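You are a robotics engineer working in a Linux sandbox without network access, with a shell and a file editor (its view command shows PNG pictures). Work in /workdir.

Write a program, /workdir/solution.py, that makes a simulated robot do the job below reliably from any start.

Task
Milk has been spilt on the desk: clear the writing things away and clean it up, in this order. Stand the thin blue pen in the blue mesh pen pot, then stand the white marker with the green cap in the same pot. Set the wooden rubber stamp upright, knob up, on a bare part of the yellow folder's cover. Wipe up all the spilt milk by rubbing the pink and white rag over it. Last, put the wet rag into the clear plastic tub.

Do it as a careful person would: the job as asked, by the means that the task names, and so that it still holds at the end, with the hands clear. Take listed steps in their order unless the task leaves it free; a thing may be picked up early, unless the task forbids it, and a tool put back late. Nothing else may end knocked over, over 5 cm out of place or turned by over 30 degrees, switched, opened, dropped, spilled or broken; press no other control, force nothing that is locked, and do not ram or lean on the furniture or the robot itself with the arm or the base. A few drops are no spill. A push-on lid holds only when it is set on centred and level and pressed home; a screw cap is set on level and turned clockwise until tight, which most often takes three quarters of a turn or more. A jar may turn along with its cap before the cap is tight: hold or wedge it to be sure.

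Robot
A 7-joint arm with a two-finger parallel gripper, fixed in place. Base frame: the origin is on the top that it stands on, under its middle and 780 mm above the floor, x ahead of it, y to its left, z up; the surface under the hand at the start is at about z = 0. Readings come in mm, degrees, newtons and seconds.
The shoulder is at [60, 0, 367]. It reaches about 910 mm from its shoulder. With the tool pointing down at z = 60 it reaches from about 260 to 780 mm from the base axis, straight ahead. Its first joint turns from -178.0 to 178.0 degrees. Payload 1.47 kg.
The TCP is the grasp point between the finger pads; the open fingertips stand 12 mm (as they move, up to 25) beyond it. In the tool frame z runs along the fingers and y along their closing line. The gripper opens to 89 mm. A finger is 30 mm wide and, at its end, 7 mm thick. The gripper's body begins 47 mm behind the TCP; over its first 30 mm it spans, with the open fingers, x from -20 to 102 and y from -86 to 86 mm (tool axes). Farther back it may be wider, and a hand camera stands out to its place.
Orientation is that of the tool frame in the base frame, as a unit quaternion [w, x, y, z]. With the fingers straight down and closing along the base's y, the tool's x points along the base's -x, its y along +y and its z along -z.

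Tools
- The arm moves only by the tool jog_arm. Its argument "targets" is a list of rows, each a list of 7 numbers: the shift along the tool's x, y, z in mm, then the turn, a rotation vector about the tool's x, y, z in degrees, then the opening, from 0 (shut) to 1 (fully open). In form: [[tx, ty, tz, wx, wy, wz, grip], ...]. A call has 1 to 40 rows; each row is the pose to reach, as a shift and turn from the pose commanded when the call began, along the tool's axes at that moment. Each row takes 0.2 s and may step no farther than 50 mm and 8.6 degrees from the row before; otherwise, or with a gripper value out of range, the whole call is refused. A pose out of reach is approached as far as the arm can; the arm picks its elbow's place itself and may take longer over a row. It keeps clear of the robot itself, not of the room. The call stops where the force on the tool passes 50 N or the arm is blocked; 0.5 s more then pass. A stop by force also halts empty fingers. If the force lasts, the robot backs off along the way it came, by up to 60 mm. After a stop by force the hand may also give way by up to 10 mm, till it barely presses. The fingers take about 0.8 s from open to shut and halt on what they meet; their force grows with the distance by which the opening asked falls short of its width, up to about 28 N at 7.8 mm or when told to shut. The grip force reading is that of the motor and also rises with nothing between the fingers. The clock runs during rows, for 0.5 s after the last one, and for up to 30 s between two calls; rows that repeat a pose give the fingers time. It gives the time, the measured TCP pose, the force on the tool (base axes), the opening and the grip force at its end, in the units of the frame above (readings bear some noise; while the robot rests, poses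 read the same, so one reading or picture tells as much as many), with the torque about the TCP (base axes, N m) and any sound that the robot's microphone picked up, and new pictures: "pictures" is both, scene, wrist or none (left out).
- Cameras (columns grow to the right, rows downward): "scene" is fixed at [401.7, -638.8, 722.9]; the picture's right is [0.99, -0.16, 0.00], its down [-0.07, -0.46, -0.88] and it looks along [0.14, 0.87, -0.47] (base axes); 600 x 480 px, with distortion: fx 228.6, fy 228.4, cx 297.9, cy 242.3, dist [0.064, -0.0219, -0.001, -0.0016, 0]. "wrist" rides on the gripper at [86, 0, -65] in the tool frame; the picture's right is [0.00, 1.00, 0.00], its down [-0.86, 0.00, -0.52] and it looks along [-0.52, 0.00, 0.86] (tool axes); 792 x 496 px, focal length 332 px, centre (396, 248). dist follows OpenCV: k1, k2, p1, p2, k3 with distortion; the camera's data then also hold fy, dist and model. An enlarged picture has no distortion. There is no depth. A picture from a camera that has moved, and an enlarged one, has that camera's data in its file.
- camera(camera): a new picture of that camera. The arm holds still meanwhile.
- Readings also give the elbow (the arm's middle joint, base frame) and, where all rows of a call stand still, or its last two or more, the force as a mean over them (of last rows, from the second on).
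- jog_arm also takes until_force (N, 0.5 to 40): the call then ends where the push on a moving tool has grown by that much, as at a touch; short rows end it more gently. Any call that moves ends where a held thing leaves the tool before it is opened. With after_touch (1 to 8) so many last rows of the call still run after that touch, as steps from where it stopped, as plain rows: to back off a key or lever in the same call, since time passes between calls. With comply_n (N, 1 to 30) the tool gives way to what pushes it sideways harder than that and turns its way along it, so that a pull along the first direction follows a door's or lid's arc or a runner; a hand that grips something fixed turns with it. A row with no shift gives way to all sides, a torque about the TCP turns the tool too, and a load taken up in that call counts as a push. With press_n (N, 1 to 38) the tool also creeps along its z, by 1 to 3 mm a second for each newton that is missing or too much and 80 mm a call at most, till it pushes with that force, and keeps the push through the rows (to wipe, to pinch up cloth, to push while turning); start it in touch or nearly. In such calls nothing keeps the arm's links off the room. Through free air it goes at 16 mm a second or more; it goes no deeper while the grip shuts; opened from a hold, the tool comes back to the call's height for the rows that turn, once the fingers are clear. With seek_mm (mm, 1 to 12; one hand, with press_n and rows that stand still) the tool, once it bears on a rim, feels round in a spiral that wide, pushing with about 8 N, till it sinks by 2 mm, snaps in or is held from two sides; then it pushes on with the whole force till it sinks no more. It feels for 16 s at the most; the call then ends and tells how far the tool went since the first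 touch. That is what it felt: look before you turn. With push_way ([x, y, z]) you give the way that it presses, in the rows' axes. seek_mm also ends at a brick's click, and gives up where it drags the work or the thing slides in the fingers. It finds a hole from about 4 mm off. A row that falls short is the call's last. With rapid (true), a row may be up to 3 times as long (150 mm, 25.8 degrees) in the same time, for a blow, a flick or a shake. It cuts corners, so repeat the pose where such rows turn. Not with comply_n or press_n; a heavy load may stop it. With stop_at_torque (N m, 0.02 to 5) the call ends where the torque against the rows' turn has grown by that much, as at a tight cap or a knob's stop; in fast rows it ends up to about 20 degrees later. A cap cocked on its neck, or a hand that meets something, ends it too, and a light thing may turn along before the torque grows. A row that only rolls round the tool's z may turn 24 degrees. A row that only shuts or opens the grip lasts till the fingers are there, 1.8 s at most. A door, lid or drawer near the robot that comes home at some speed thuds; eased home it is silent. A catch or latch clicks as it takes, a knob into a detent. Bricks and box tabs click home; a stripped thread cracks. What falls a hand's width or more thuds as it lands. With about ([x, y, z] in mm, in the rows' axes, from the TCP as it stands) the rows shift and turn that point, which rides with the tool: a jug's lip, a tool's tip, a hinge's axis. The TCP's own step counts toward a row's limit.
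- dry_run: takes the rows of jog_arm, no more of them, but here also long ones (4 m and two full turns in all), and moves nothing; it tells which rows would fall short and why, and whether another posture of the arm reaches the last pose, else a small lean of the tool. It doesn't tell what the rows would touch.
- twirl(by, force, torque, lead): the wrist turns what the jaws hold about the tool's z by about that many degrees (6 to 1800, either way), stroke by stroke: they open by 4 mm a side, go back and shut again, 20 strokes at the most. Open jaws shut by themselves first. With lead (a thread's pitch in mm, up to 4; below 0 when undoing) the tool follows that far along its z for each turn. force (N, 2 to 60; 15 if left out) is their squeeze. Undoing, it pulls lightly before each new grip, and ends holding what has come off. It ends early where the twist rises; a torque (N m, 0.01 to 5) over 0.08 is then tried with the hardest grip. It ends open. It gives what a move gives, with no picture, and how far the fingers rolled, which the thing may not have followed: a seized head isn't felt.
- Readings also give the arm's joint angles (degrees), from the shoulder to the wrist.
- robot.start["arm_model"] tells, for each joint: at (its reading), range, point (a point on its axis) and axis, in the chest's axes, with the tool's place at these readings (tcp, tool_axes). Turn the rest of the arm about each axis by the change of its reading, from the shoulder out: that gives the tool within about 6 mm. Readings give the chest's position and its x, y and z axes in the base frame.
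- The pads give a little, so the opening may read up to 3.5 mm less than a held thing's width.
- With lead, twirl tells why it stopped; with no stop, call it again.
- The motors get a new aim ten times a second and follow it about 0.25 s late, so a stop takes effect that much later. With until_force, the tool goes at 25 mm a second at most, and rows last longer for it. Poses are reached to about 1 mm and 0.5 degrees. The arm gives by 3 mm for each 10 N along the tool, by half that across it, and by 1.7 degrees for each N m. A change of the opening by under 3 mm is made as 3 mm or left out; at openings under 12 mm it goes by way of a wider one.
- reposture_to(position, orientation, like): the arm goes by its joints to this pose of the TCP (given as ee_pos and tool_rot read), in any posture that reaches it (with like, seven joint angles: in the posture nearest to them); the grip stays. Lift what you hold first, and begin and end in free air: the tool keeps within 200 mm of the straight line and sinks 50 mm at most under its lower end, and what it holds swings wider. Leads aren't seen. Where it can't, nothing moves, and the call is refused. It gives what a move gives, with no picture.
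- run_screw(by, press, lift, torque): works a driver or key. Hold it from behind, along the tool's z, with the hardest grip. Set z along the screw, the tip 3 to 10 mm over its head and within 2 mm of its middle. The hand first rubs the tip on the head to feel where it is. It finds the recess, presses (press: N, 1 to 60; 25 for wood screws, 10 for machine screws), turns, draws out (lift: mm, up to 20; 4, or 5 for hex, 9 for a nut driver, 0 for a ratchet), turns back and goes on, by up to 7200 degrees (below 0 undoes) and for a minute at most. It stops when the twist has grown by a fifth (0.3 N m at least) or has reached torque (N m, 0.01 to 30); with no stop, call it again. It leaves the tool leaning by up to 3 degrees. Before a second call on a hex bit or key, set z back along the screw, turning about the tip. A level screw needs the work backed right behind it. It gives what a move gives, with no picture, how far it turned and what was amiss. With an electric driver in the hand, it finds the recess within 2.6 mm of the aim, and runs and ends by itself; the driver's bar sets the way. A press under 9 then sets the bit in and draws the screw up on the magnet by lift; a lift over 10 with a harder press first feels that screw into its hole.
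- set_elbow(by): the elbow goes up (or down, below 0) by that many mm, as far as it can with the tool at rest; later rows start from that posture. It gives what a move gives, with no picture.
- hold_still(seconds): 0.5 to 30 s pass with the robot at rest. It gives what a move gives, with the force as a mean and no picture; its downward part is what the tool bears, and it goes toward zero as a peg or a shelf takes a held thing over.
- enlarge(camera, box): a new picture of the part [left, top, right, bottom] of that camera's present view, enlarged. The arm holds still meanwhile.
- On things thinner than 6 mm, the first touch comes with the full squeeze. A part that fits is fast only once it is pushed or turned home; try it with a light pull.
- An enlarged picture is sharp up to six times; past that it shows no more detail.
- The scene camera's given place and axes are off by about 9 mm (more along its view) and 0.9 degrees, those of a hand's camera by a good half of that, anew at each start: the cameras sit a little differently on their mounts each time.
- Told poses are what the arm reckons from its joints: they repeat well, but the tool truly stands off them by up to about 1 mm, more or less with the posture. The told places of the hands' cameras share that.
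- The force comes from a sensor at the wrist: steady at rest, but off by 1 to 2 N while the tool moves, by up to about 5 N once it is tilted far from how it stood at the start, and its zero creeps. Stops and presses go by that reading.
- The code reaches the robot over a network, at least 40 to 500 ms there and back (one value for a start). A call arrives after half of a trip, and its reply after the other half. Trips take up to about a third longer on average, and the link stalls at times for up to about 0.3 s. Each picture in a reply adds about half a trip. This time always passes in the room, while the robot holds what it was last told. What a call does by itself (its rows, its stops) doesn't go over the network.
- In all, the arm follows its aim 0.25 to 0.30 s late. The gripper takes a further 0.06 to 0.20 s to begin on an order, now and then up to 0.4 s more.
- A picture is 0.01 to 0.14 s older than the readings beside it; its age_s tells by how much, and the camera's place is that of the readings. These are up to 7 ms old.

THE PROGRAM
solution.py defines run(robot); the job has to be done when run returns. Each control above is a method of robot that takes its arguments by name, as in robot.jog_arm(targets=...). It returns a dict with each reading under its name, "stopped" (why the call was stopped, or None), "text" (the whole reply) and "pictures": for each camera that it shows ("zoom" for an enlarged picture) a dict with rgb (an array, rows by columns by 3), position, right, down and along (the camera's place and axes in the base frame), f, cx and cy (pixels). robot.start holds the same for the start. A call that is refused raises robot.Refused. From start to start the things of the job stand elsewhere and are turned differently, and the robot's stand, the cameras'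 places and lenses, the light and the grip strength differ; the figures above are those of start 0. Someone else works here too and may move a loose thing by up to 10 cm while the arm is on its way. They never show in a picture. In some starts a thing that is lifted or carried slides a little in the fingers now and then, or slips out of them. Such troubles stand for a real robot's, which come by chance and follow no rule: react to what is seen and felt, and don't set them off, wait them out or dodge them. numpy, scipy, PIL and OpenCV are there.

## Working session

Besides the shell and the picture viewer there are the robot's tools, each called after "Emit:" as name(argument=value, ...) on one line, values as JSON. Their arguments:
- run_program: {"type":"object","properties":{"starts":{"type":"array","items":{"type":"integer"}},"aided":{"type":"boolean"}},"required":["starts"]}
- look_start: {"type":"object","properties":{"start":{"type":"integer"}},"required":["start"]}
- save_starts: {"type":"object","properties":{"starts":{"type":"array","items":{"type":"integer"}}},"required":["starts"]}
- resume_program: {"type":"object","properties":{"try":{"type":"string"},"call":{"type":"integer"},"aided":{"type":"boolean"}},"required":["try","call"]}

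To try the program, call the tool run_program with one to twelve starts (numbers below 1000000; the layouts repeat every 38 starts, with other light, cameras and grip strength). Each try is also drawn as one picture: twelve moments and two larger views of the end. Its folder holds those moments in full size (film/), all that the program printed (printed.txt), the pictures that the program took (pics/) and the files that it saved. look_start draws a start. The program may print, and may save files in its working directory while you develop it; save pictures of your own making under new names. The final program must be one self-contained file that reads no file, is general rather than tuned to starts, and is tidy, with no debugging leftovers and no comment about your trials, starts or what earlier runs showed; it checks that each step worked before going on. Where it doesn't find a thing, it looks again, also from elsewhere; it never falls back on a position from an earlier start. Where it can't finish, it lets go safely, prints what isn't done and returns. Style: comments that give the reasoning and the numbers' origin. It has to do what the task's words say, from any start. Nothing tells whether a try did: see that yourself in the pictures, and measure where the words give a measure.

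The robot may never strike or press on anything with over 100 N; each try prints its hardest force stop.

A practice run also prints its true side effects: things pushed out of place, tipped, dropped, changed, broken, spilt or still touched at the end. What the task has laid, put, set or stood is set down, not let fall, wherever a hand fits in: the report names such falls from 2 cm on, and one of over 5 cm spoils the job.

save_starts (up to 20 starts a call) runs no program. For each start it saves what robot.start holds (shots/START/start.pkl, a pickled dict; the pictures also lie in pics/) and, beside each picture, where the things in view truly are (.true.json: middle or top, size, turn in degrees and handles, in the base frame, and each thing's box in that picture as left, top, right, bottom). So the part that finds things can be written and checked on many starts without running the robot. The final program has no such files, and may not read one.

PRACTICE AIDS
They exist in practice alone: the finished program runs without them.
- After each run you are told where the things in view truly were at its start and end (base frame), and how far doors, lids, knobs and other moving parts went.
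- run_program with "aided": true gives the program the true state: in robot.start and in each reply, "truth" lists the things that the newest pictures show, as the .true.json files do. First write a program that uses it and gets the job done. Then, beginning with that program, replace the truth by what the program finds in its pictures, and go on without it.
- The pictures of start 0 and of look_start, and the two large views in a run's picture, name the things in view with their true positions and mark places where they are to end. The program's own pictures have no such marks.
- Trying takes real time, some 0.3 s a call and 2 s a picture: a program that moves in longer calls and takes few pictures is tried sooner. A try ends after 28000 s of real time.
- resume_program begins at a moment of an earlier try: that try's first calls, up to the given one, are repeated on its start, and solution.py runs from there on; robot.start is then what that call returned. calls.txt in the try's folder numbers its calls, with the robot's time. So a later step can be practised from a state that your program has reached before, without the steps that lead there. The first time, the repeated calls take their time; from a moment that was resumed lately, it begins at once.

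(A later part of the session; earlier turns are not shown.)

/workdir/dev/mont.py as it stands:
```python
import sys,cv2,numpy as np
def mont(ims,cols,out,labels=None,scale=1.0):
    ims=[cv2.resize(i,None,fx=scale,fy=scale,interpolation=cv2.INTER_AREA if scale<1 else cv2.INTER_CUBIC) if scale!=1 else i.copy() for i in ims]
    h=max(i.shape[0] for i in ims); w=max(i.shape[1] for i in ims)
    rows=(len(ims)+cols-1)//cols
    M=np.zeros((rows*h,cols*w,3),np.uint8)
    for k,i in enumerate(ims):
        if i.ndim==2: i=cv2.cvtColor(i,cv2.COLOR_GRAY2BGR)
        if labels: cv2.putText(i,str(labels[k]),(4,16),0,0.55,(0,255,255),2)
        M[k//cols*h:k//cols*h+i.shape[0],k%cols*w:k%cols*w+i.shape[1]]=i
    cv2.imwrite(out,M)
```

```bash
cd /workdir; cat src/p5_scene.py src/p6_plan.py
```

```text
# ----------------------------------------------------------------------------------
# What is known of the desk
# ----------------------------------------------------------------------------------

def onto(plane, points):
    """The points, moved up or down into the x-y plane of a pose."""
    return points - UP * dot(points - plane.pos, plane.rot[:, 2]) / plane.rot[2, 2]


def yellow_area(views, plane):
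    """The points of the plane that the largest yellow patch covers."""
    chart = Chart(np.array([400.0, 0.0, 0.0]), 900, 4.0)
    points = onto(plane, chart.points)
    return np.vstack([points[patch] for patch in patches(overlay(views, "yellow", points) > 0.5)[:1]]
                     + [np.zeros((0, 3))])


def folder_outline(views, plane):
    """The folder's pose in a plane, from the oblong round its yellow; None unless all of it shows."""
    points = yellow_area(views, plane)
    if len(points) < 500:
        return None
    middle, sides, angle = cv2.minAreaRect(points[:, :2].astype(np.float32))
    if np.any(np.abs(np.sort(sides)[::-1] / 2 - FOLDER.half) > 20):
        return None
    centre, along = onto(plane, at_height(middle, 0)), heading(angle + 90 * (sides[0] < sides[1]))
    return Pose(centre, frame(plane.rot[:, 2], np.cross(UP, along * np.sign(along @ centre))))


def cover_plane(views, folder):
    """The plane in which all views show the yellow's outline at the same place."""
    grid = np.stack(combinations(range(-190, 191, 3), range(-140, 141, 3), 0), -1)
    points = folder.pos + grid @ folder.rot.T
    yellows = [blur(view.colour("yellow"), 1.5) for view in views]
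    seen = np.array([view.sample(blur(view.clear, 4), points) > 0.99 for view in views])

    def plane(terms):
        return Pose(at_height(folder.pos, terms[0]), frame([*terms[1:] / 100, 1], folder.rot[:, 1]))

    def discord(terms):
        shown = seen * [v.sample(y, onto(plane(terms), points)) for v, y in zip(views, yellows)]
        return (seen * (shown - shown.sum(0) / np.maximum(seen.sum(0), 1)) ** 2).sum()

    simplex = [folder.pos[2], 0, 0] + np.vstack([np.zeros(3), 8 * np.eye(3)])
    return plane(optimize.minimize(discord, simplex[0], method="Nelder-Mead", options={
        "initial_simplex": simplex, "xatol": 0.2, "fatol": 1.0}).x)


def colour_cast(views, folder):
    """The (red, yellow) of the white paper on the folder, where it isn't overexposed."""
    points = apply(folder.rot, np.stack(combinations(*[range(-110, 111, 6)] * 2, 0), -1)) + folder.pos
    samples = []
    for view in views:
        logs = view.sample(view.logs, points)[view.sample(view.clear, points) > 0.99]
        samples.append(logs[(length(logs[:, :2]) < 0.25) & (logs[:, 2] > 4) & (logs[:, 2] < 5.45)])
    samples = np.vstack(samples)
    return np.median(samples[:, :2], 0) if len(samples) > 30 else np.zeros(2)


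class Scene:
    """The latest pose of each rigid thing, and the areas that paper, rag and milk cover."""

    def __init__(self, folder):
        self.poses = {FOLDER: folder}
        self.room = Pose(level(folder.pos), turn(UP, bearing(folder.rot[:, 0])))
        self.chart = Chart(self.in_room(-80, -200), 560, 2.5)
        self.survey = []
        self.bare = self.top = self.rag = self.milk = None
        # Behind the folders stand a computer and a screen, 300 mm high. On the robot's side
        # of them lie plugs and leads up to 62 mm high, on the other side a keyboard.
        self.fixtures = STAND + [
            block(self.in_room(-100, 400), self.room.rot, np.array([700, 305, 330])),
            block(self.in_room(-440, -10), self.room.rot, np.array([255, 150, 62])),
            block(self.in_room(290, 50), self.room.rot, np.array([105, 75, 32]))]
        local = (self.chart.points - self.room.pos) @ self.room.rot
        self.in_range = (np.abs(local[..., :2] - [-100, -210]) < [460, 340]).all(-1) \
            & (gap(self.fixtures, self.chart.points[..., None, :] + 20 * UP, 0) > 0)

    def in_room(self, x, y, z=0.0):
        """A point given from the folder's middle, along its long side and across."""
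        return self.room.pos + self.room.rot @ [x, y, z]

    def solids(self, *without):
        return self.fixtures + [thing.solid(pose) for thing, pose in self.poses.items()
                                if thing not in without]

    def on_cover(self, points):
        return onto(self.poses[FOLDER], points)

    def inside_cover(self, points):
        folder = self.poses[FOLDER]
        return -outside(np.abs((self.on_cover(points) - folder.pos) @ folder.rot[:, :2]) - FOLDER.half)

    def bare_room(self, points):
        """How far the points lie from the paper and from the cover's edge."""
        return lookup(self.bare, self.chart.cell(points))

    def free_spots(self):
        """Places all over the desk, and how far each lies from its edge, the spill and all things."""
        room = self.chart.depth(self.top if self.milk is None else self.top & ~self.milk)[::6, ::6]
        spots = self.chart.points[::6, ::6][room > 0]
        return spots, np.minimum(room[room > 0], gap(self.solids(), spots[:, None] + 10 * UP, 0))

    def ground(self, thing):
        """The height of what a thing lies on."""
        centres = compose(self.poses[thing], Pose(thing.spheres[:, :3], np.eye(3))).pos
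        return max((centres[:, 2] - thing.spheres[:, 3]).min(), 0.0)

    def in_pot(self, stick):
        """Whether the stick's foot is on the pot's floor and its head stands out of the mouth."""
        if not isinstance(stick, Stick) or stick not in self.poses or POT not in self.poses:
            return False
        (foot, head), pot = stick.ends(self.poses[stick]), self.poses[POT].pos
        if foot[2] > 25 or head[2] < POT.height:
            return False
        at_rim = foot + (head - foot) * (POT.height - foot[2]) / (head[2] - foot[2])
        return max(length(level(foot - pot)), length(level(at_rim - pot))) < POT.radius + 4

    def on_bare_cover(self, stamp):
        """Whether the stamp stands upright with all its sole on the yellow."""
        pose = self.poses[stamp]
        corners = pose.pos + np.stack(combinations([-1, 1], [-1, 1], 0), -1) * stamp.half @ pose.rot.T
        return pose.rot[2, 2] > 0.95 and (self.bare_room(corners) > 0).all()

    # Finding. One view tells only how a thing has slid about; several tell its height too.

    def prepare(self, thing, views):
        for view in views:
            if thing is STAMP and "raised wood" not in view.maps:
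                view.mark_raised_wood(self.survey)

    def best_fit(self, thing, views):
        return max(self.fits(thing, views), key=lambda each: each.score, default=Fit(None, 0.0))

    def search(self, thing, views):
        """Notes the thing's best fit in these views, if it is good enough; tells whether it is."""
        best = self.best_fit(thing, views)
        if best.score > thing.sure:
            self.note(thing, best.pose)
        return best.score > thing.sure

    def review(self, thing, views):
        """Follows a thing that has moved. False only if it is missing where it should show.

        A glance is less exact than a survey, so a known pose stays unless it is clearly beaten.
        """
        if self.in_pot(thing):
            return True
        self.prepare(thing, views)
        (old,), (sight,) = appraise(thing, pick(self.poses[thing], None), views)
        if max(old, *(score(thing, pick(self.poses[thing], None), [view]) for view in views)) \
                > thing.sure + 0.1:
            return True
        best, hidden = self.best_fit(thing, views), sight < 0.6
        if best.score > max(old + 0.12, thing.sure + 0.17 * hidden):
            self.note(thing, best.pose)
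        return best.score > thing.sure or hidden

    def note(self, thing, pose):
        """What stands in the pot moves with it."""
        if thing is POT:
            for stick in filter(self.in_pot, (PEN, MARKER)):
                self.poses[stick] = shifted(self.poses[stick], pose.pos - self.poses[POT].pos)
        self.poses[thing] = pose

    def seeds(self, thing, views, colour, height, size, count):
        """Likely places of a coloured part. Between surveys, things move by 100 mm at most."""
        allowed = self.in_range
        if thing in self.poses and views is not self.survey:
            allowed = allowed & (length(level(self.chart.points - self.poses[thing].pos)) < 180)
        values = np.zeros(allowed.shape, np.float32)
        values[allowed] = overlay(views, colour, self.chart.points[allowed] + height * UP)
        return peaks(self.chart, values, size, count) + height * UP

    def fits(self, thing, views):
        """The best fit for each way in which the thing may rest."""
        starts = [pick(self.poses[thing], None)] if thing in self.poses else []
        if thing is POT:
            starts.append(spread(self.seeds(POT, views, "blue", 0, 70, 5), np.eye(3)[None]))
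        elif thing is TUB:
            starts.append(spread(self.seeds(TUB, views, "lilac", 0, 110, 4), yaws(15, 180)))
        elif thing is STAMP:
            starts += self.stamp_starts(views)
        else:
            starts.append(spread(self.seeds(thing, views, thing.colour, thing.radius, 20, 25),
                                 yaws(10) @ turn([0, 1, 0], 90.0), thing.coloured))
        fits = [fit(thing, poses, views, SLIDING) for poses in starts if len(poses.pos)]
        # An unusual way of resting has to earn its place by a clearly better score.
        if thing is STAMP:
            return [Fit(pose, value - 0.1 * (pose.rot[2, 2] < 0.5)) for pose, value in fits]
        if isinstance(thing, Stick) and not any(each.score > 0.7 for each in fits):
            if len(views) > 1:
                fits += [Fit(pose, value - 0.06) for pose, value in self.propped_fits(thing, views)]
            if len(views) > 2 and POT in self.poses:
                fits.append(fit_in_pot(thing, self.poses[POT], views))
        return fits

    def stamp_starts(self, views):
        """Upright or on its side, on the desk or on the cover."""
        self.prepare(STAMP, views)
        folder, starts = self.poses[FOLDER], []
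        lying = yaws(15) @ turn([1, 0, 0], 90.0)
        for rots, height in ((yaws(30, 180), STAMP.knob), (lying, STAMP.radius)):
            knobs = self.seeds(STAMP, views, "raised wood", height, 28, 12)
            starts.append(spread(knobs[self.inside_cover(knobs) < 0], rots, STAMP.knob))
            knobs = self.seeds(STAMP, views, "raised wood", height + folder.pos[2], 28, 12)
            knobs = self.on_cover(knobs[self.inside_cover(knobs) > 0]) + height * UP
            starts.append(spread(knobs, folder.rot @ rots, STAMP.knob))
        return starts

    def propped_fits(self, stick, views):
        """A fit for a stick that lies on top of something, if there is one."""
        points = np.vstack([self.seeds(stick, views, stick.colour, z, 20, 10) for z in (20, 40)])
        pitches = turn([0, 1, 0], np.array([70.0, 90.0, 110.0]))
        starts = spread(points, (yaws(15)[:, None] @ pitches).reshape(-1, 3, 3), stick.coloured)
        fits = [fit(stick, starts, views, FLOATING, 2)] if len(points) else []
        return [each for each in fits if stick.ends(each.pose)[0][2] > -6]

    def map_cover(self, views):
        """Fits the cover's slope, and maps how much bare room there is round each spot of it."""
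        found = folder_outline(views, cover_plane(views, self.poses[FOLDER]))
        if found is None:
            raise Trouble("the yellow folder can't be made out")
        self.poses[FOLDER] = found
        yellow = overlay(views, "yellow", self.on_cover(self.chart.points)) > 0.5
        self.bare = self.chart.depth(self.chart.closed(yellow, 5)).astype(np.float32)

    def map_milk(self, views):
        """The desk's top, and the spill: a smooth white patch with desk cloth all round it."""
        chart = self.chart
        white = overlay(views, "white", chart.points) > 0.5
        cloth = (overlay(views, "cloth", chart.points) > 0.5) & self.in_range
        self.top = ndimage.binary_fill_holes(
            patches(chart.closed(cloth | (self.inside_cover(chart.points) > -50), 25))[0])
        smooth = overlay(views, "smooth", chart.points) > 0.5
        # Opening by 14 mm removes the marker's barrel and the flat parts of the rag.
        for core in patches(chart.opened(white & smooth, 14)):
            patch = chart.grown(core, 25) & white
            around = chart.grown(patch, 18) & ~chart.grown(patch, 6)
            if (cloth & (self.inside_cover(chart.points) < 0))[around].mean() > 0.6:
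                self.milk = patch
                return

    def rag_area(self, views, height):
        """The pink and white patch with the most pink, as it shows at a height; or None."""
        chart = self.chart
        points = chart.points + height * UP
        pink = (overlay(views, "pink", points) > 0.4) & self.in_range
        white = (overlay(views, "white", points) > 0.4) & chart.grown(pink, 45)
        if self.milk is not None:
            white &= ~chart.grown(self.milk, 4)
        whole = chart.opened(chart.closed(pink | white, 7), 8)
        rag = max(patches(whole), key=lambda patch: pink[patch].sum(), default=whole)
        return rag if pink[rag].sum() * chart.step ** 2 > 300 else None

    def map_rag(self, views):
        self.rag = self.rag_area(views, 10)      # about the height of its folds

    def rag_has_moved(self, views):
        """Whether the desk's cloth now shows where the rag lay."""
        return overlay(views, "cloth", self.chart.points[self.rag] + 10 * UP).mean() > 0.4


# ----------------------------------------------------------------------------------
# Candidate poses. Each function gives tool poses with their costs; the arm's reach is
# weighed afterwards. Called again after a fresh look, it lists them in the same order.
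# ----------------------------------------------------------------------------------

Candidates = namedtuple("Candidates", "poses cost")
Plan = namedtuple("Plan", "cost index pose joints")
HOVER = 55.0      # the hand comes down to a grip from this far above it
RAG_ROOM = 22.0   # kept between a wiping hand and other things, for the bunched rag


def plans(candidates, rise, solids, near, swing=170):
    """The candidates that the arm can come straight down to from `rise` above, best first."""
    stations = [shifted(candidates.poses, rise * UP), candidates.poses]
    return [Plan(cost, index, pick(candidates.poses, index), joints)
            for cost, index, joints in rank(candidates.cost, stations, solids, near, swing)]


def with_clearance(poses, cost, solids, opening, wanted=14.0):
    """Adds the cost of the hand's clearance, for the poses that aren't ruled out already."""
    cost, open_ = cost.astype(float), np.isfinite(cost)
    cost[open_] += tightness(hand_gap(solids, pick(poses, open_), opening), wanted)
    return Candidates(poses, cost)


def leaning(azimuth, tilt):
    """Directions that lean from straight down toward the azimuth."""
    tilt = np.radians(tilt)[:, None]
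    return np.sin(tilt) * heading(azimuth) - np.cos(tilt) * UP


def viewpoints(eyes, target, tops):
    """Tool poses that put the camera at the eyes, on the target, with the picture's top as given."""
    aim = unit(target - eyes)
    rot = frame(aim, np.cross(aim, tops)) @ frame(CAMERA_AIM, np.array([0, 1.0, 0])).T
    return Pose(eyes - rot @ CAMERA_PLACE, rot)


def grips(scene, thing, opening):
    """Grips across a thing's axis, with the fingers slanting toward the end that is to go down."""
    pose, ground = scene.poses[thing], scene.ground(thing)
    axis = pose.rot[:, 2]
    hold, slant, roll, flip = combinations(range(len(thing.holds)), thing.slants,
                                           np.arange(0.0, 360, 5), [1, -1])
    place, cost = np.array(thing.holds, float)[hold].T
    point, down = pose.pos + np.outer(place, axis), -np.outer(np.sign(place), axis)
    across = turn(axis, roll) @ unit(np.cross(UP, axis) + [0, 1e-3, 0])
    inward = np.cross(across, down)
    angle = np.radians(slant)[:, None]
    rot = frame(np.cos(angle) * down + np.sin(angle) * inward, flip[:, None] * across)

    # A thin thing is taken with the pads' lower corners, a thick one with their middles.
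    shut = 2 * thing.radius
    on_pad = np.outer(-np.clip(rot[:, 2, 0] / 0.4, -1, 1), [max(15 - thing.radius, 0), 0, 0]) \
        + [0, 0, fingertip(shut) - min(12, 1.6 * thing.radius)]
    pos = point - apply(rot, on_pad)
    sunk = ground - pos[:, 2] + np.maximum(tip_drop(rot, opening), tip_drop(rot, shut))
    pos -= inward * (np.maximum(sunk, 0) / np.maximum(-inward[:, 2], 0.2))[:, None]
    # How far the pads reach past the axis: with too little, the thing is squeezed out.
    corners = pos[:, None] + tip_corners(shut) @ rot.mT
    bite = dot(corners - point[:, None], inward[:, None]).max((1, 2))

    cost = cost + ((slant - thing.best_slant) / 25) ** 2 + tightness(bite, 4.6, 1.2)
    cost[(rot[:, 2, 2] > -0.3) | (np.abs(across[:, 2]) > 0.45)] = np.inf
    beneath = [FOLDER] if ground > 6 else []
    return with_clearance(Pose(pos, rot), cost, scene.solids(thing, *beneath), opening)


def put_downs(scene, thing, grip, goals, cost, rise, opening):
    """Tool poses that lower a held thing straight down to the goals without touching anything."""
    solids = scene.solids(thing, FOLDER)
    clearance = np.min([gap_at(solids, shifted(goals, share * rise * UP), thing.spheres)
                        for share in (0, 0.2, 0.4, 0.6, 0.8)], 0)
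    poses = compose(goals, invert(grip))
    cost = np.where(poses.rot[:, 2, 2] < 0.1, cost + tightness(clearance, 16, -3), np.inf)
    return with_clearance(poses, cost, scene.solids(thing), opening)


def into_pot(scene, stick, grip, opening):
    """The stick's free end goes to the pot's floor; it leans a little toward where it may rest."""
    offsets = np.vstack([[0, 0, 0], 11 * circle(8), 21 * circle(12)])
    foot, azimuth, tilt, spin = combinations(range(len(offsets)), np.arange(0.0, 360, 45),
                                             [5.0, 12.0, 19.0], np.arange(0.0, 360, 20))
    upward = -leaning(azimuth + 180, tilt)
    free_end = math.copysign(1, grip.rot[:, 2] @ (grip.pos - [0, 0, fingertip(0)]))
    goals = Pose(scene.poses[POT].pos + offsets[foot] + POT.floor * UP + stick.half * upward,
                 frame(-free_end * upward, heading(spin)))
    # Leaning on the near rim, it leaves room for the next; its head should not overhang the spill.
    to_milk = unit(scene.chart.points[scene.milk].mean(0) - scene.poses[POT].pos)
    cost = 0.08 * np.abs(11 - dot(offsets[foot], heading(azimuth))[:, 0]) \
        + 0.7 * np.maximum(heading(azimuth) @ to_milk, 0)
    return put_downs(scene, stick, grip, goals, cost, stick.rise, opening)


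def aside(scene, thing, grip, opening):
    """A thing lies or stands on the freest part of the desk, with both fingers equally low."""
    spots, room = scene.free_spots()
    spots = spots[np.argsort(-room)[:24:4]]
    if thing is STAMP:
        goals = spread(spots, yaws(30))
    else:
        lying = yaws(30)[:, None] @ turn([0, 1, 0], 90.0) @ yaws(15)
        goals = spread(spots + thing.radius * UP, lying.reshape(-1, 3, 3))
    tools = goals.rot @ grip.rot.T
    cost = 10 * np.abs(tools[:, 2, 1]) + 3 * (1 + tools[:, 2, 2])
    return put_downs(scene, thing, grip, goals, cost, thing.rise, opening)


def onto_cover(scene, stamp, grip, opening):
    """The stamp stands square on the sloping cover, well within the bare part at any turn."""
    spots = scene.on_cover(scene.chart.points[::5, ::5].reshape(-1, 3))
    margin = scene.bare_room(spots) - length(stamp.half[:2])
    goals = spread(spots[margin > 8], scene.poses[FOLDER].rot @ yaws(20))
    cost = np.repeat(tightness(margin[margin > 8], 36), 18)
    return put_downs(scene, stamp, grip, goals, cost, stamp.rise, opening)


def upright_hands(toward, tilts):
    """Orientations with a level closing line, leaning any way; and a cost for leaning much."""
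    azimuth, tilt, flip = combinations(toward + np.arange(0.0, 360, 20), tilts, [1, -1])
    return frame(leaning(azimuth, tilt), flip[:, None] * heading(azimuth + 90)), (tilt / 35) ** 2


def at_tips(points, rots):
    """Tool poses whose shut fingertips are at the points, the lowest corner at their height."""
    pos = points - fingertip(0) * level(rots[..., 2])
    return Pose(pos + tip_drop(rots, 0.0)[..., None] * UP, np.broadcast_to(rots, pos.shape + (3,)))


def pinches(scene, opening):
    """Pinches near the rag's middle, so that it hangs short. The tips stay 2 mm off the desk."""
    middle = scene.chart.points[scene.rag].mean(0)
    spots = middle + np.vstack([[0, 0, 0], 15 * circle(6), 30 * circle(8)])
    rots, tilting = upright_hands(bearing(middle), [5.0, 20.0, 30.0, 40.0, 50.0])
    spot, rot = combinations(range(len(spots)), range(len(rots)))
    depth = lookup(scene.chart.depth(scene.rag).astype(np.float32), scene.chart.cell(spots))
    cost = (length(spots - middle)[spot] / 18) ** 2 + tightness(depth, 25, 8)[spot] + tilting[rot]
    return with_clearance(at_tips(spots[spot] + 2 * UP, rots[rot]), cost, scene.solids(), opening)


def zigzag(points, angle):
    """Strokes at the angle that cover the points. They lie 22 mm apart: a finger is 30 wide."""
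    axes = turn(UP, angle)
    along, across = (points @ axes)[:, :2].T
    path = []
    for number, y in enumerate(np.linspace(across.min() + 5, across.max() - 5,
                                           2 + int(np.ptp(across) / 22))):
        xs = along[np.abs(across - y) < 11]
        if len(xs):
            stroke = np.linspace(xs.min(), xs.max(), 2 + int(np.ptp(xs) / 22))[::(-1) ** number]
            path += [(x, y, 0) for x in stroke]
    return np.array(path) @ axes.T


def drawn_in(points, middle, rot, solids):
    """The points, each moved toward the middle until a wiping hand there is clear of all things."""
    tried = middle + (points - middle)[:, None] * np.linspace(1, 0, 15)[:, None]
    clearance = hand_gap(solids, at_tips(tried + 2 * UP, rot), 0.0)
    enough = clearance >= np.minimum(RAG_ROOM, clearance.max(1, keepdims=True))
    return tried[np.arange(len(points)), enough.argmax(1)]


def wiping_hand(scene, area, near):
    """The hand's best orientation for an area, a landing spot beside it, and the posture there.

    The rag lands on the bare desk: it is to be rubbed over the milk, not laid on it.
    """
    solids, points = scene.solids(), scene.chart.points[area]
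    middle = points.mean(0)
    outline = points[np.argmax(points @ circle(12).T, 0)]
    spots, room = scene.free_spots()
    way = middle + (spots - middle)[:, None] * np.linspace(0, 1, 8)[:, None]
    landing = spots[np.argmin(tightness(room, 75) + length(spots - middle) / 100
                              + tightness(gap(solids, way + 10 * UP, 0), 50))]
    rots, cost = upright_hands(bearing(middle), [5.0, 20.0, 30.0, 40.0, 50.0])
    passed = np.vstack([outline, np.linspace(middle, landing, 5)]) + 2 * UP
    clearance = hand_gap(solids, at_tips(passed, rots[:, None]), 0.0)
    cost = cost + (np.maximum(RAG_ROOM - clearance[:, :12], 0) / 10).mean(1) * 4 \
        + tightness(clearance[:, 12:].min(1), RAG_ROOM, 4)
    stations = [at_tips(point, rots) for point in (landing + RAG.rise * UP, landing, *outline[::2])]
    for option in rank(cost, stations, solids, near)[:1]:
        return rots[option.index], landing, option.joints
    raise Trouble("the spill can't be reached")


def into_tub(scene, opening):
    """The tips end 30 mm over the tub's floor, on the folded rag, which is widest along their x."""
    tub = scene.poses[TUB]
    rots, cost = upright_hands(bearing(tub.rot[:, 0]), [1.0, 12.0, 24.0, 36.0])
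    cost = cost + 8 * (rots[:, :, 1] @ tub.rot[:, 0]) ** 2
    return with_clearance(at_tips(tub.pos + 30 * UP, rots), cost, scene.solids(), opening, 8)
```

```bash
cd /workdir; cat src/p7_eyes.py; cat src/p9_run.py
```

```text
# ----------------------------------------------------------------------------------
# Looking
# ----------------------------------------------------------------------------------

# Eye, target and the picture's top for a survey, from the robot's base along the folder's
# sides. Together they show each part of the desk from three sides or more.
SURVEY = [((560, 130, 560), (600, 170, 0), 20), ((690, 70, 430), (760, 70, 0), 0),
          ((585, -170, 400), (600, -60, 0), 90), ((540, 60, 400), (510, 10, 0), 0),
          ((480, -130, 400), (330, -35, 0), 0), ((460, 60, 390), (250, -5, 0), 0)]


class Eyes:
    """Takes pictures with both cameras, and keeps the scene up to date by them."""

    def __init__(self, robot, arm):
        self.robot, self.arm = robot, arm
        self.fixed = robot.camera(camera="scene")["pictures"]["scene"]
        self.errors = dict.fromkeys(("wrist", "scene"), (np.zeros(6), np.zeros(2)))
        self.calibrated = set()
        self.scene = None

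    def solids(self):
        if self.scene is None:      # until the desk is known, stay above the screen's height
            return STAND + [lambda p: p[..., 2] - 310]
        return self.scene.solids()

    def in_the_way(self):
        """Hulls round the fingers, and round the rag if it hangs from them."""
        tool = self.arm.pose
        hulls = finger_outlines(tool, self.arm.width)
        if self.arm.limp:
            hulls.append(tool.pos + fingertip(0) * tool.rot[:, 2] + RAG.hull)
        return hulls

    def snap(self):
        view = View(self.robot.camera(camera="wrist")["pictures"]["wrist"], self.in_the_way())
        view.correct(*self.errors["wrist"])
        return view

    def watch(self, point, width):
        """The fixed camera's enlarged view of so many mm round a point, or of the nearest part."""
        arm, whole = self.arm, View(self.fixed, [])
        local = (point - whole.place) @ whole.axes
        slope = local[:2] / max(local[2], 150)
        middle = whole.middle + whole.focal * slope * (1 + self.fixed["dist"][0] * min(slope @ slope, 1))
        size = np.array(whole.rgb.shape[1::-1], float)
        half = size / 2 * np.clip(whole.focal * width / max(local[2], 150) / size[0], 1 / 6, 0.9)
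        middle = np.clip(middle, half + 1, size - half - 1)
        box = np.round([*(middle - half), *(middle + half)]).astype(int).tolist()
        view = View(self.robot.enlarge(camera="scene", box=box)["pictures"]["zoom"],
                    self.in_the_way() + arm_outlines(arm.pose, arm.joints))
        view.correct(*self.errors["scene"])
        return view

    def glance(self, point):
        """Views from where the hand is. The fixed camera often shows what the fingers hide."""
        return [self.snap()] + ([self.watch(point, 460)] if "scene" in self.calibrated else [])

    def blocking(self, plan, rise):
        """How far (0 to 1) the arm hides what is under the hand from the fixed camera."""
        sight = [rod(np.array(self.fixed["position"]), plan.pose.pos * [1, 1, 0.4], 0)]
        tool, links = forward([plan.joints])
        return np.mean([ramp(min(gap(sight, links - drop, LINK_RADII),
                                 gap_at(sight, shifted(tool, -drop), BODY_SPHERES)), 35, -15)
                        for drop in (0, rise * UP)])

    def in_plain_view(self, options, rise):
        """The best of the plans, counting it against them if they block the fixed camera."""
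        return min(options[:300], key=lambda plan: plan.cost + 4 * self.blocking(plan, rise))

    def look(self, poses, cost):
        """A list with the view from the best of these poses; empty if none can be reached."""
        arm, solids = self.arm, self.solids()
        cost = cost + tightness(arm.clearance(poses, solids), 40, 15)
        for option in rank(cost, [poses], solids, arm.joints)[:3]:
            if arm.travel(option.joints, solids):
                return [self.snap()]
        return []

    def look_from(self, eye, target, top):
        """Looks from about there; the eye may give way outward or upward, the picture may turn."""
        out, up, roll = combinations([0, 50], [0, 50], [0, -15, 15, -30, 30, -60, 60])
        eyes = eye + np.outer(out, unit(level(eye))) + np.outer(up, UP)
        return self.look(viewpoints(eyes, target, heading(top + roll)),
                         (out + up) / 30 + (roll / 17) ** 2)

    def look_at(self, target, count=3, distance=290):
        """Steep, close views of a point, from places at least 120 mm apart."""
        azimuth, tilt, top = combinations(np.arange(0.0, 360, 30), [10.0, 22.0, 34.0],
                                          np.arange(0.0, 360, 30))
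        eyes = target - distance * leaning(azimuth, tilt)
        poses, cost, views = viewpoints(eyes, target, heading(top)), ((tilt - 20) / 16) ** 2, []
        for _ in range(count):
            views += self.look(poses, cost)
            for view in views[-1:]:
                cost = np.where(length(eyes - view.place) < 120, np.inf, cost)
        return views

    def look_past_rag(self, target):
        """Views of a point from both cameras; the hand leans so that the rag hangs out of the way."""
        azimuth, tilt = combinations(np.arange(0.0, 360, 15), [36.0, 44.0])
        eyes = target - 410 * leaning(azimuth, tilt)
        return self.look(viewpoints(eyes, target, heading(azimuth)), np.zeros(len(eyes))) \
            + [self.watch(target, 400)]

    def find_folder(self):
        """Looks ahead, then to either side, from high up, until the whole folder has been seen."""
        here, plane = self.arm.pose, Pose(25 * UP, np.eye(3))      # the cover's mean height
        self.arm.go(Pose(at_height(here.pos, max(here.pos[2], 450)), here.rot))
        for azimuth in (0.0, 50.0, -50.0):
            views = self.look_from(480 * heading(azimuth) + 620 * UP, 540 * heading(azimuth), azimuth)
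            yellow = yellow_area(views, plane) if views else []
            if len(yellow) > 200 and folder_outline(views, plane) is None:
                toward = bearing(yellow.mean(0))
                views += self.look_from(470 * heading(toward - 15) + 600 * UP,
                                        600 * heading(toward), toward)
            folder = folder_outline(views, plane) if views else None
            if folder is not None:
                return folder
        raise Trouble("the yellow folder is nowhere to be seen")

    def survey(self, held):
        """Looks the whole desk over and finds everything on it anew."""
        self.scene = scene = self.scene or Scene(self.find_folder())
        axes, views, fixed = scene.room.rot, [], []
        for number, (eye, target, top) in enumerate(SURVEY):
            views += self.look_from(axes @ eye, axes @ target, bearing(axes[:, 0]) + top)
            if "scene" not in self.calibrated and number % 2:
                fixed.append(self.watch(axes @ [540, 20, 0], 800))
        if len(views) < 3:
            raise Trouble("the desk can't be looked over")
        self.calibrate(views, fixed, Chart(axes @ [520, 0, 0], 480, 1.5))
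        scene.survey = views
        if STAMP not in scene.poses or scene.inside_cover(scene.poses[STAMP].pos) < 0:
            scene.map_cover(views)
        if scene.milk is None:
            scene.map_milk(views)
        if held is not RAG:
            scene.map_rag(views)
        for thing in RIGID:
            if thing is not held:
                self.locate(thing)

    def calibrate(self, views, fixed, chart):
        """The wrist camera is set right by its own views, the fixed one by the wrist camera's."""
        if "wrist" not in self.calibrated:
            mount, agreeing = calibrate(views, itertools.combinations(views, 2), chart, [5, 0.5])
            self.set_right("wrist", views, mount, colour_cast(views, self.scene.poses[FOLDER]), agreeing)
        if fixed:
            for _ in range(2):      # it starts far off, and finds more matches the second time
                mount, agreeing = calibrate(fixed, itertools.product(fixed, views), chart, [10, 0.9])
            spots = chart.points[::8, ::8].reshape(-1, 3)
            cloth = spots[overlay(views, "cloth", spots) > 0.9]
            self.set_right("scene", fixed, mount, cast_between(fixed, views, cloth), agreeing)

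    def set_right(self, camera, views, mount, cast, agreeing):
        self.errors[camera] = mount, cast
        for view in views:
            view.correct(mount, cast)
        if agreeing > 100:      # good views give several hundred
            self.calibrated.add(camera)

    def locate(self, thing):
        """Seeks a thing in the survey; where its best fit is weak, looks there closely as well."""
        scene = self.scene
        if scene.in_pot(thing):      # it stays there unless it shows elsewhere; another may hide it
            scene.search(thing, scene.survey)
            return
        for _ in range(2):
            best = scene.best_fit(thing, scene.survey)
            if best.pose is None:
                break
            scene.note(thing, best.pose)
            if best.score > thing.sure + 0.1:
                return
            closer = self.look_at(at_height(best.pose.pos, 30))
            scene.survey += closer
            if closer and scene.search(thing, closer):
                return
            del scene.poses[thing]
        scene.poses.pop(thing, None)

    # Mending what went wrong

    def recover(self):
        """Gets the hand up and clear, with whatever it truly holds, ready for a fresh survey."""
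        arm = self.arm
        self.stale = True
        if self.held is not None and not self.still_holds():
            self.let_go(max(arm.width + 15, 25))
        rise = 220 - arm.pose.pos[2]
        if rise > 0:
            arm.follow(shifted(arm.pose, rise * UP), speed=90)
        if self.held is None:
            arm.set_jaws(FULL_OPENING)

    def persist(self, step, attempts=3):
        """Tries a step until it has been seen to work; tells whether it did."""
        for _ in range(attempts):
            try:
                if self.stale:
                    self.eyes.survey(self.held)
                    self.stale = False
                step()
                return True
            except (Trouble, self.robot.Refused) as trouble:
                print(f"Trying again: {trouble}")
                self.recover()
        return False

    def set_aside(self):
        """Empties the hand onto the free desk."""
        if self.held is RAG:
            spots, room = self.scene.free_spots()
        elif self.held is not None:
            self.put(aside)


def run(robot):
    job = Job(robot)
    steps = [("stand the pen in the pot", job.stand_pen),
             ("stand the marker in the pot", job.stand_marker),
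             ("set the stamp on the folder", job.set_stamp),
             ("wipe up the milk", job.wipe_milk),
             ("put the rag into the tub", job.stow_rag)]
    for number, (_, step) in enumerate(steps):
        if not job.persist(step):
            job.persist(job.set_aside)
            print("Not done: " + "; ".join(words for words, _ in steps[number:]))
            return
    print("The job is done.")
```

```bash
cd /workdir; cat src/p8_job.py; cat dev/lib.py dev/x_log.py dev/build.sh
```

```text
# ----------------------------------------------------------------------------------
# The job
# ----------------------------------------------------------------------------------

class Job:
    def __init__(self, robot):
        self.robot, self.arm = robot, Arm(robot)
        self.eyes = Eyes(robot, self.arm)
        self.stale = True       # whether the desk has to be surveyed before going on
        self.held = None        # the thing in the fingers, and its pose in tool axes
        self.grip = None
        self.missed = {}        # where each thing has last been missed
        self.rounds = 0         # how often the rag has been over the spill
        self.wiped = False

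    @property
    def scene(self):
        return self.eyes.scene

    def review(self, point, wanted=None):
        """Glances for whatever has been moved meanwhile; the wanted thing must not be missing."""
        scene, views = self.scene, self.eyes.glance(point)
        for thing in RIGID:
            if thing in scene.poses and not scene.review(thing, views) and thing is wanted:
                self.raise_alarm(thing)
        return views

    def raise_alarm(self, thing):
        """A thing seems to be gone. If a survey has put it back at the same place, that is believed."""
        earlier, self.missed[thing] = self.missed.get(thing), self.scene.poses[thing].pos
        if earlier is None or length(earlier - self.missed[thing]) > 10:
            raise Trouble(f"the {thing.name} is no longer where it was")

    def need(self, *things):
        for thing in things:
            if thing not in self.scene.poses and thing is not self.held:
                raise Trouble(f"the {thing.name} is nowhere to be seen")
        if self.scene.milk is None:
            raise Trouble("no spilt milk is to be seen")

    # Holding

    def hold(self, thing, grip):
        """Notes what is held. Shutting has drawn its axis into the plane between the pads."""
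        axis = grip.rot[:, 2] * [1, 0, 1]
        self.held, self.grip = thing, Pose(grip.pos * [1, 0, 1], frame(axis, grip.rot[:, 1]))
        self.arm.load = np.column_stack([self.grip.pos + thing.spheres[:, :3] @ self.grip.rot.T,
                                         thing.spheres[:, 3]])

    def still_holds(self):
        """The pads give up to 3.5 mm, and a clip or a slanting hold adds a few."""
        return self.held.radius < self.arm.width < 2 * self.held.radius + 14

    def check_held(self):
        if not self.still_holds():
            raise Trouble(f"the {self.held.name} isn't in the fingers")

    def let_go(self, opening):
        self.arm.set_jaws(opening)
        self.held, self.arm.load, self.arm.limp = None, NO_LOAD, False

    def measure_grip(self, views):
        """Sees whether the held thing has swung about the closing line, or slid, between the pads."""
        thing, tool = self.held, self.arm.pose
        self.scene.prepare(thing, views)
        # The cameras' remaining errors are taken up by small shifts, and prove no change.
        unchanged = fit(thing, pick(compose(tool, self.grip), None), views,
                        freedoms(0.7 * tool.rot.T, [0.7 * tool.rot[:, 0]]))
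        reach = 24 if thing is STAMP else 90
        swing, along = combinations(np.arange(-75.0, 76, 3), np.arange(-reach, reach + 1, 4))
        pads, turns = (fingertip(0) - 8) * UP, turn([0, 1, 0], swing)
        starts = Pose(pads + apply(turns, self.grip.pos + np.outer(along, self.grip.rot[:, 2]) - pads),
                      turns @ self.grip.rot)
        found = fit(thing, compose(tool, starts), views,
                    freedoms([[2], [0.7], [2]] * tool.rot.T, [2 * tool.rot[:, 1]]))
        if found.score > max(thing.sure, unchanged.score + 0.08):
            self.hold(thing, compose(invert(tool), found.pose))

    # Pen, marker and stamp

    def choose_grip(self, thing, destination):
        """The grip that is best for both taking the thing and putting it down; and its opening."""
        scene, choices = self.scene, []
        for margin, cost in ((22, 0.0), (13, 1.5)):
            opening = 2 * thing.radius + margin
            options = plans(grips(scene, thing, opening), HOVER, scene.solids(), self.arm.joints)
            for plan in options[:3]:
                grip = compose(invert(plan.pose), scene.poses[thing])
                ends = plans(destination(scene, thing, grip, opening), thing.rise, scene.solids(),
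                             plan.joints, 90)
                if ends:
                    choices.append((cost + plan.cost + 0.5 * ends[0].cost, plan, opening))
            if choices and min(choice[0] for choice in choices) < 5:
                break
        if not choices:
            raise Trouble(f"the {thing.name} can't be reached")
        return min(choices, key=lambda choice: choice[0])[1:]

    def still_good(self, plan, candidates):
        """The plan's pose as a fresh look has it; None if that is blocked now or far off."""
        if plan.index >= len(candidates.cost):
            return None
        pose = pick(candidates.poses, plan.index)
        same = length(pose.pos - plan.pose.pos) < 20 and np.trace(pose.rot.T @ plan.pose.rot) > 2.93
        return pose if same and candidates.cost[plan.index] < plan.cost + 3 else None

    def reach_round(self, thing, destination):
        """Brings the open fingers round the thing; False if it turns out to have moved."""
        arm, scene = self.arm, self.scene
        plan, opening = self.choose_grip(thing, destination)
        arm.set_jaws(opening)
        if not arm.travel(plan.joints, scene.solids()):
            raise Trouble(f"there is no way to the {thing.name}")
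        self.review(plan.pose.pos, thing)
        pose, aimed_at = self.still_good(plan, grips(scene, thing, opening)), scene.poses[thing]
        if pose is None:
            return False
        arm.go(shifted(pose, HOVER * UP))
        lies_low = pose.pos[2] - tip_drop(pose.rot, opening) < scene.ground(thing) + 1.5
        if arm.touch_down(pose, 3 if lies_low else 0) > 5:
            raise Trouble(f"the fingers met something over the {thing.name}")
        self.review(pose.pos)
        if length(scene.poses[thing].pos - aimed_at.pos) > 12:
            arm.go(shifted(pose, HOVER * UP), speed=90)
            return False
        scene.poses[thing] = aimed_at
        return True

    def take(self, thing, destination):
        arm = self.arm
        if not any(self.reach_round(thing, destination) for _ in range(4)):
            raise Trouble(f"the {thing.name} isn't seen to lie still")
        arm.set_jaws(0)
        self.hold(thing, compose(invert(arm.pose), self.scene.poses.pop(thing)))
        self.check_held()
        arm.go(shifted(arm.pose, HOVER * UP), speed=90)
        self.check_held()
        self.measure_grip(self.review(arm.pose.pos))

    def bring_over(self, destination, target, opening):
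        """Carries the held thing over its place; gives the pose to sink to, or None to try anew."""
        arm, scene, thing = self.arm, self.scene, self.held
        options = plans(destination(scene, thing, self.grip, opening), thing.rise, scene.solids(),
                        arm.joints, 90)
        if not options and destination is not aside:
            self.put(aside)
        if not options:
            raise Trouble(f"the {thing.name} can't be put down as it was held")
        plan = self.eyes.in_plain_view(options, thing.rise)
        if not arm.carry(shifted(plan.pose, thing.rise * UP), plan.joints, scene.solids()):
            raise Trouble(f"there is no way to carry the {thing.name}")
        self.check_held()
        self.measure_grip(self.review(plan.pose.pos, target))
        return self.still_good(plan, destination(scene, thing, self.grip, opening))

    def put(self, destination, target=None):
        arm, scene, thing = self.arm, self.scene, self.held
        opening = 2 * thing.radius + 20
        pose = next(filter(None, (self.bring_over(destination, target, opening) for _ in range(4))), None)
        if pose is None:
            raise Trouble(f"the {thing.name} doesn't come to rest over its place")
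        arm.go(shifted(pose, thing.rise * UP))
        if arm.touch_down(pose, 12) > 12:
            raise Trouble(f"the {thing.name} met something on its way down")
        self.check_held()
        if target is not None:      # the hand's camera is too close now to make it out
            aimed_at = scene.poses[target].pos
            if not scene.review(target, [self.eyes.watch(aimed_at, 460)]):
                self.raise_alarm(target)
            if length(scene.poses[target].pos - aimed_at) > 15:
                raise Trouble(f"the {target.name} has moved away")
        expected = compose(arm.pose, self.grip)
        self.let_go(opening)
        scene.poses[thing] = expected
        arm.go(shifted(arm.pose, 70 * UP), speed=70)
        arm.set_jaws(FULL_OPENING)

    def place(self, thing, destination, target, arrived):
        """Takes a thing to its place, unless it is there already, and looks whether it stays."""
        scene = self.scene
        if self.held is None:
            if arrived(thing):
                return
            self.take(thing, destination)
        self.put(destination, target)
        views = self.eyes.look_at(at_height(scene.poses[thing].pos, 60))
        seen = [each for each in (target, thing) if each and views and scene.search(each, views)]
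        if thing not in seen or not arrived(thing):
            del scene.poses[thing]
            raise Trouble(f"the {thing.name} isn't seen where it belongs")

    def stand_pen(self):
        self.need(PEN, POT)
        self.place(PEN, into_pot, POT, self.scene.in_pot)

    def stand_marker(self):
        self.need(MARKER, POT)
        self.place(MARKER, into_pot, POT, self.scene.in_pot)

    def set_stamp(self):
        self.need(STAMP)
        self.place(STAMP, onto_cover, None, self.scene.on_bare_cover)

    # Rag and milk

    def pinch_rag(self):
        """Gathers a fold between the fingers and lifts the rag until it hangs free."""
        arm, scene, opening = self.arm, self.scene, 70.0
        if scene.rag is None:
            raise Trouble("the rag is nowhere to be seen")
        options = plans(pinches(scene, opening), HOVER, scene.solids(), arm.joints)
        arm.set_jaws(opening)
        if not options or not arm.travel(options[0].joints, scene.solids()):
            raise Trouble("the rag can't be reached")
        pose = options[0].pose
        for height in (HOVER, 0):
            arm.follow(shifted(pose, height * UP), until_force=12)
            if scene.rag_has_moved(self.review(pose.pos)):
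                raise Trouble("the rag is no longer where it was")
        arm.set_jaws(0)
        self.held, arm.load, arm.limp = RAG, RAG.spheres, True
        self.check_held()
        arm.go(shifted(arm.pose, RAG.rise * UP), speed=90)
        self.check_held()

    def rub(self, area, angles):
        """Lands the rag beside the area, and rubs it over in zigzags at each of the angles."""
        arm, scene = self.arm, self.scene
        rot, landing, joints = wiping_hand(scene, area, arm.joints)
        points = scene.chart.points[area]
        if not arm.carry(at_tips(landing + RAG.rise * UP, rot), joints, scene.solids()):
            raise Trouble("there is no way to the spill")
        arm.go(at_tips(landing + 40 * UP, rot), speed=60)
        arm.touch_down(at_tips(landing + 4 * UP, rot), 3)
        for angle in angles:
            self.check_held()
            self.review(points.mean(0))
            path = drawn_in(zigzag(points, angle), points.mean(0), rot, scene.solids())
            arm.wipe(at_tips(path, rot))
            self.rounds += 1
        arm.go(shifted(arm.pose, RAG.rise * UP), speed=90)
        self.check_held()

    def wipe_milk(self):
        """Rubs crosswise over the spill, which spreads by some 20 mm once it is touched."""
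        scene = self.scene
        if self.wiped:
            return
        self.need()
        if self.held is None:
            self.pinch_rag()
        area = scene.chart.grown(scene.milk, 20) & scene.top
        toward = bearing(scene.chart.points[area].mean(0))
        self.rub(area, [toward, toward + 90])
        self.leftover_milk()
        self.wiped = True

    def leftover_milk(self):
        self.eyes.look_past_rag(self.scene.chart.points[self.scene.milk].mean(0))

    def stow_rag(self):
        arm, scene, opening = self.arm, self.scene, 40.0
        self.need(TUB)
        if self.held is None:
            self.pinch_rag()
        for _ in range(4):
            options = plans(into_tub(scene, opening), RAG.rise, scene.solids(), arm.joints)
            if not options or not arm.carry(shifted(options[0].pose, RAG.rise * UP),
                                            options[0].joints, scene.solids()):
                raise Trouble("there is no way to the tub")
            self.review(scene.poses[TUB].pos + 60 * UP, TUB)
            pose = self.still_good(options[0], into_tub(scene, opening))
            if pose is not None:
                break
        else:
            raise Trouble("the tub isn't seen to stand still")
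        self.check_held()
        arm.go(shifted(pose, RAG.rise * UP))
        arm.go(shifted(pose, 60 * UP), speed=50)
        arm.follow(pose, until_force=6)
        self.review(scene.poses[TUB].pos + 30 * UP)
        self.let_go(opening)
        arm.go(shifted(arm.pose, 110 * UP), speed=60)
        arm.set_jaws(FULL_OPENING)
        self.eyes.look_at(scene.poses[TUB].pos + 30 * UP)
import glob,pickle,time,os,sys
sys.path.insert(0,'/workdir/dev')
from mont import mont
_src=''.join(open(f).read() for f in sorted(glob.glob('/workdir/src/p*.py')))
open('/workdir/tmp/all.py','w').write(_src)
exec(compile(_src,'/workdir/tmp/all.py','exec'))
np.set_printoptions(precision=2,suppress=True,linewidth=170)
SURV=[73,41,40,46,50,56,58,66,45,61,72,59]
CAST={73:(0,-.06),41:(0,-.08),40:(.04,0),46:(.03,-.07),50:(.04,-.06),56:(-.07,-.13),58:(.02,-.04),66:(.02,-.11),45:(.08,.02),61:(.05,-.04),72:(0,-.03),59:(.04,-.04)}
def survey(n,cal=True):
    T,P=pickle.load(open(f'/workdir/runs/009_start{n}/survey.pkl','rb'))
    V=[]
    for p in P:
        if V and length(V[-1].told_place-p['position'])<3: continue
        R=np.stack([p[k] for k in ('right','down','along')],-1)@CAMERA_AXES.T; V.append(View(p,finger_outlines(Pose(p['position']-R@CAMERA_PLACE,R),88.8)))
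    if cal:
        f=f'/workdir/tmp/cal{n}.npy'
        if not os.path.exists(f): np.save(f,calibrate(V,heading(T['yellow folder']['yaw']-6.)*550)[0])
        cast=np.array(CAST[n])
        for v in V: v.correct(np.load(f),cast)
    return T,V
def runlog(prefix):
    run=sorted(glob.glob(f'/workdir/runs/{prefix}'))[-1]
    return [e for e in pickle.load(open(run+'/log.pkl','rb')) if not isinstance(e[2],str)]
def pic(L,n,cam=None):
    P=L[n][2]['pictures']; p=P[cam] if cam else next(iter(P.values()))
    return dict(p,rgb=cv2.imdecode(p['rgb'],1))
def state(L,n):
    while 'ee_pos' not in L[n][2]: n-=1
    return L[n][2]
def pose_at(L,n):
    r=state(L,n); w,x,y,z=r['tool_rot']; return Pose(np.array(r['ee_pos'],float),Rotation.from_quat([x,y,z,w]).as_matrix())
def truth_at(L,n):
    T={}
    for e in L[:n+1]:
        for t in e[2].get('truth') or []: T[t['name']]=t
    return T
class _Arm(Arm):
    def __init__(s,r): s.reply=r
def rawview(L,n):
    a=_Arm(state(L,n)); hid=finger_outlines(a.pose,a.width)
    return View(pic(L,n),hid+(arm_outlines(a.pose,a.joints) if L[n][1]['camera']=='scene' else []))
def logcal(L,prefix):
    import re
    txt=open(sorted(glob.glob(f'/workdir/runs/{prefix}'))[-1]+'/log.txt').read(); E={}
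    for cam,m,c in re.findall(r'calibration (\w+) (\[.*?\]) (\[.*?\])',txt): E[cam]=np.array(eval(m)),np.array(eval(c))
    def view(n):
        v=rawview(L,n); v.correct(*E[L[n][1]['camera']]); return v
    return view


# ---- development add-on: logs calls, compares estimates with the truth, saves replies ----
import pickle, time, traceback
_NAMES = {PEN: ('pen', 0), MARKER: ('marker pen', 0), POT: ('pen pot', 0), TUB: ('clear tub', 90), STAMP: ('rubber stamp', 0)}
_TRUTH, _LOG, _LINES, _print = {}, [], [], print
def print(*a, **k):
    line = ' '.join(map(str, a))
    _LINES.append(line)
    if line[:3] in ('Try', 'Not', 'The', 'Tra'):
        _print(line[:150])

np.set_printoptions(precision=1, suppress=True, linewidth=200)


class _Spy:
    def __init__(self, robot):
        self._r, self.start, self.Refused, self.n = robot, robot.start, robot.Refused, 0
        self._keep('start', {}, robot.start)

    def _keep(self, name, kw, r):
        d = dict(r)
        d['pictures'] = {k: dict(p, rgb=cv2.imencode('.png', np.asarray(p['rgb'], np.uint8))[1]) for k, p in (r.get('pictures') or {}).items() }
        _LOG.append((name, kw, d))
        for t in r.get('truth') or []:
            old = _TRUTH.get(t['name'])
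            if old is not None and length(np.array(old['centre']) - t['centre']) > 4 and t['name'] in ('pen', 'pen pot', 'marker pen', 'clear tub', 'rubber stamp', 'yellow folder'):
                print(f"      TRUTH {t['name']} {old['centre']} -> {t['centre']}")
            _TRUTH[t['name']] = t

    def __getattr__(self, name):
        def call(**kw):
            try:
                r = getattr(self._r, name)(**kw)
            except self.Refused as e:
                print(f'   ? {name} REFUSED {e}')
                _LOG.append((name, kw, str(e)))
                raise
            self.n += 1
            self._keep(name, kw, r)
            extra = {k: v for k, v in kw.items() if k not in ('targets', 'position', 'orientation', 'like', 'camera')}
            if 'ee_pos' in r and name not in ('camera', 'dry_run'):
                print(f"  {self.n:3d} t{r.get('t', 0):.0f} {name[:7]} {len(kw.get('targets', [])) or ''} {extra or ''} {np.array(r['ee_pos'])} F{np.array(r['ft_force'])} w{r['gripper_width']} {(r['stopped'] or '')[:90]} {r.get('sound') or r.get('sounds') or ''}")
            else:
                print(f"  {self.n:3d} {name} {r.get('would fall short', '')}")
            return r
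        return call


def _centre(thing, pose):
    return pose.pos + {POT: 49, TUB: 30, STAMP: 39}.get(thing, 0) * pose.rot[:, 2]

_best = Scene.best_fit
def _logged_best(self, thing, views):
    t0 = time.process_time()
    best = _best(self, thing, views)
    t = _TRUTH.get(_NAMES[thing][0])
    text = ''
    if best.pose is not None:
        centre = _centre(thing, best.pose)
        text = f"at {centre} z{np.round(best.pose.rot[:, 2], 2).tolist()}" + (f" err {centre - t['centre']}" if t else '')
    print(f"      fit {thing.name} {len(views)}v {best.score:.2f} {text} {time.process_time() - t0:.1f}s")
    return best
Scene.best_fit = _logged_best

_review = Scene.review
def _logged_review(self, thing, views):
    before = self.poses[thing]
    each = [appraise(thing, pick(before, None), [v]) for v in views] if thing is not STAMP else []
    out = _review(self, thing, views)
    (old,), (sight,) = appraise(thing, pick(before, None), views)
    print(f"      review {thing.name} old {old:.2f} sight {sight:.2f} {[(round(float(a[0]), 2), round(float(b[0]), 2)) for a, b in each]} {'' if out else 'MISSING'} {'CHANGED %.0f' % length(self.poses[thing].pos - before.pos) if self.poses[thing] is not before else ''}")
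    return out
Scene.review = _logged_review

_measure = Job.measure_grip
def _logged_measure(self, views):
    before = self.grip
    _measure(self, views)
    thing, tool = self.held, self.arm.pose
    t = _TRUTH.get(_NAMES[thing][0])
    each = [appraise(thing, pick(compose(tool, self.grip), None), [v]) for v in views]
    print(f"      grip {thing.name} {_centre(thing, self.grip)} z{np.round(self.grip.rot[:, 2], 2).tolist()} {[(round(float(a[0]), 2), round(float(b[0]), 2)) for a, b in each]}" + (f" truth {(t['centre'] - tool.pos) @ tool.rot}" if t else '') + (f' REGRIP from {_centre(thing, before)}' if before is not self.grip else ''))
Job.measure_grip = _logged_measure

_right = Eyes.set_right
def _logged_right(self, camera, views, mount, cast, agreeing):
    print('      calibration', camera, np.round(mount, 2).tolist(), np.round(cast.astype(float), 2).tolist(), agreeing)
    _right(self, camera, views, mount, cast, agreeing)
Eyes.set_right = _logged_right

for _class, _names in ((Eyes, ['survey']), (Job, ['take', 'put', 'choose_grip', 'recover', 'pinch_rag', 'rub', 'stow_rag', 'leftover_milk', 'set_aside'])):
    for _name in _names:
        def _wrap(f, _name=_name):
            def g(self, *a, **k):
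                print(f"== {_name} {' '.join(getattr(x, 'name', '') for x in a)}")
                out = f(self, *a, **k)
                if _name == 'survey':
                    area = lambda m: None if m is None else f'{self.scene.chart.points[m].mean(0)} {m.sum() * 6.25:.0f}'
                    print('      milk', area(self.scene.milk), 'rag', area(self.scene.rag))
                if _name == 'choose_grip':
                    print(f"      cost {out[0].cost:.1f} opening {out[1]} tilt {angle_between(out[0].pose.rot[:, 2], -UP):.0f} joints {np.round(out[0].joints)}")
                return out
            return g
        setattr(_class, _name, _wrap(getattr(_class, _name)))

_run = run
def run(robot):
    t0 = time.process_time()
    try:
        _run(_Spy(robot))
    except Exception:
        print(traceback.format_exc()); _print(traceback.format_exc()[-600:])
    finally:
        print('cpu', time.process_time() - t0)
        open('log.txt', 'w').write('\n'.join(_LINES) + '\n')
        pickle.dump(_LOG, open('log.pkl', 'wb'))
#!/bin/bash
# build solution.py from the parts, plus optional dev add-ons
cd /workdir && cat src/p*.py "$@" > solution.py && python3 -m py_compile solution.py && wc -l solution.py
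```

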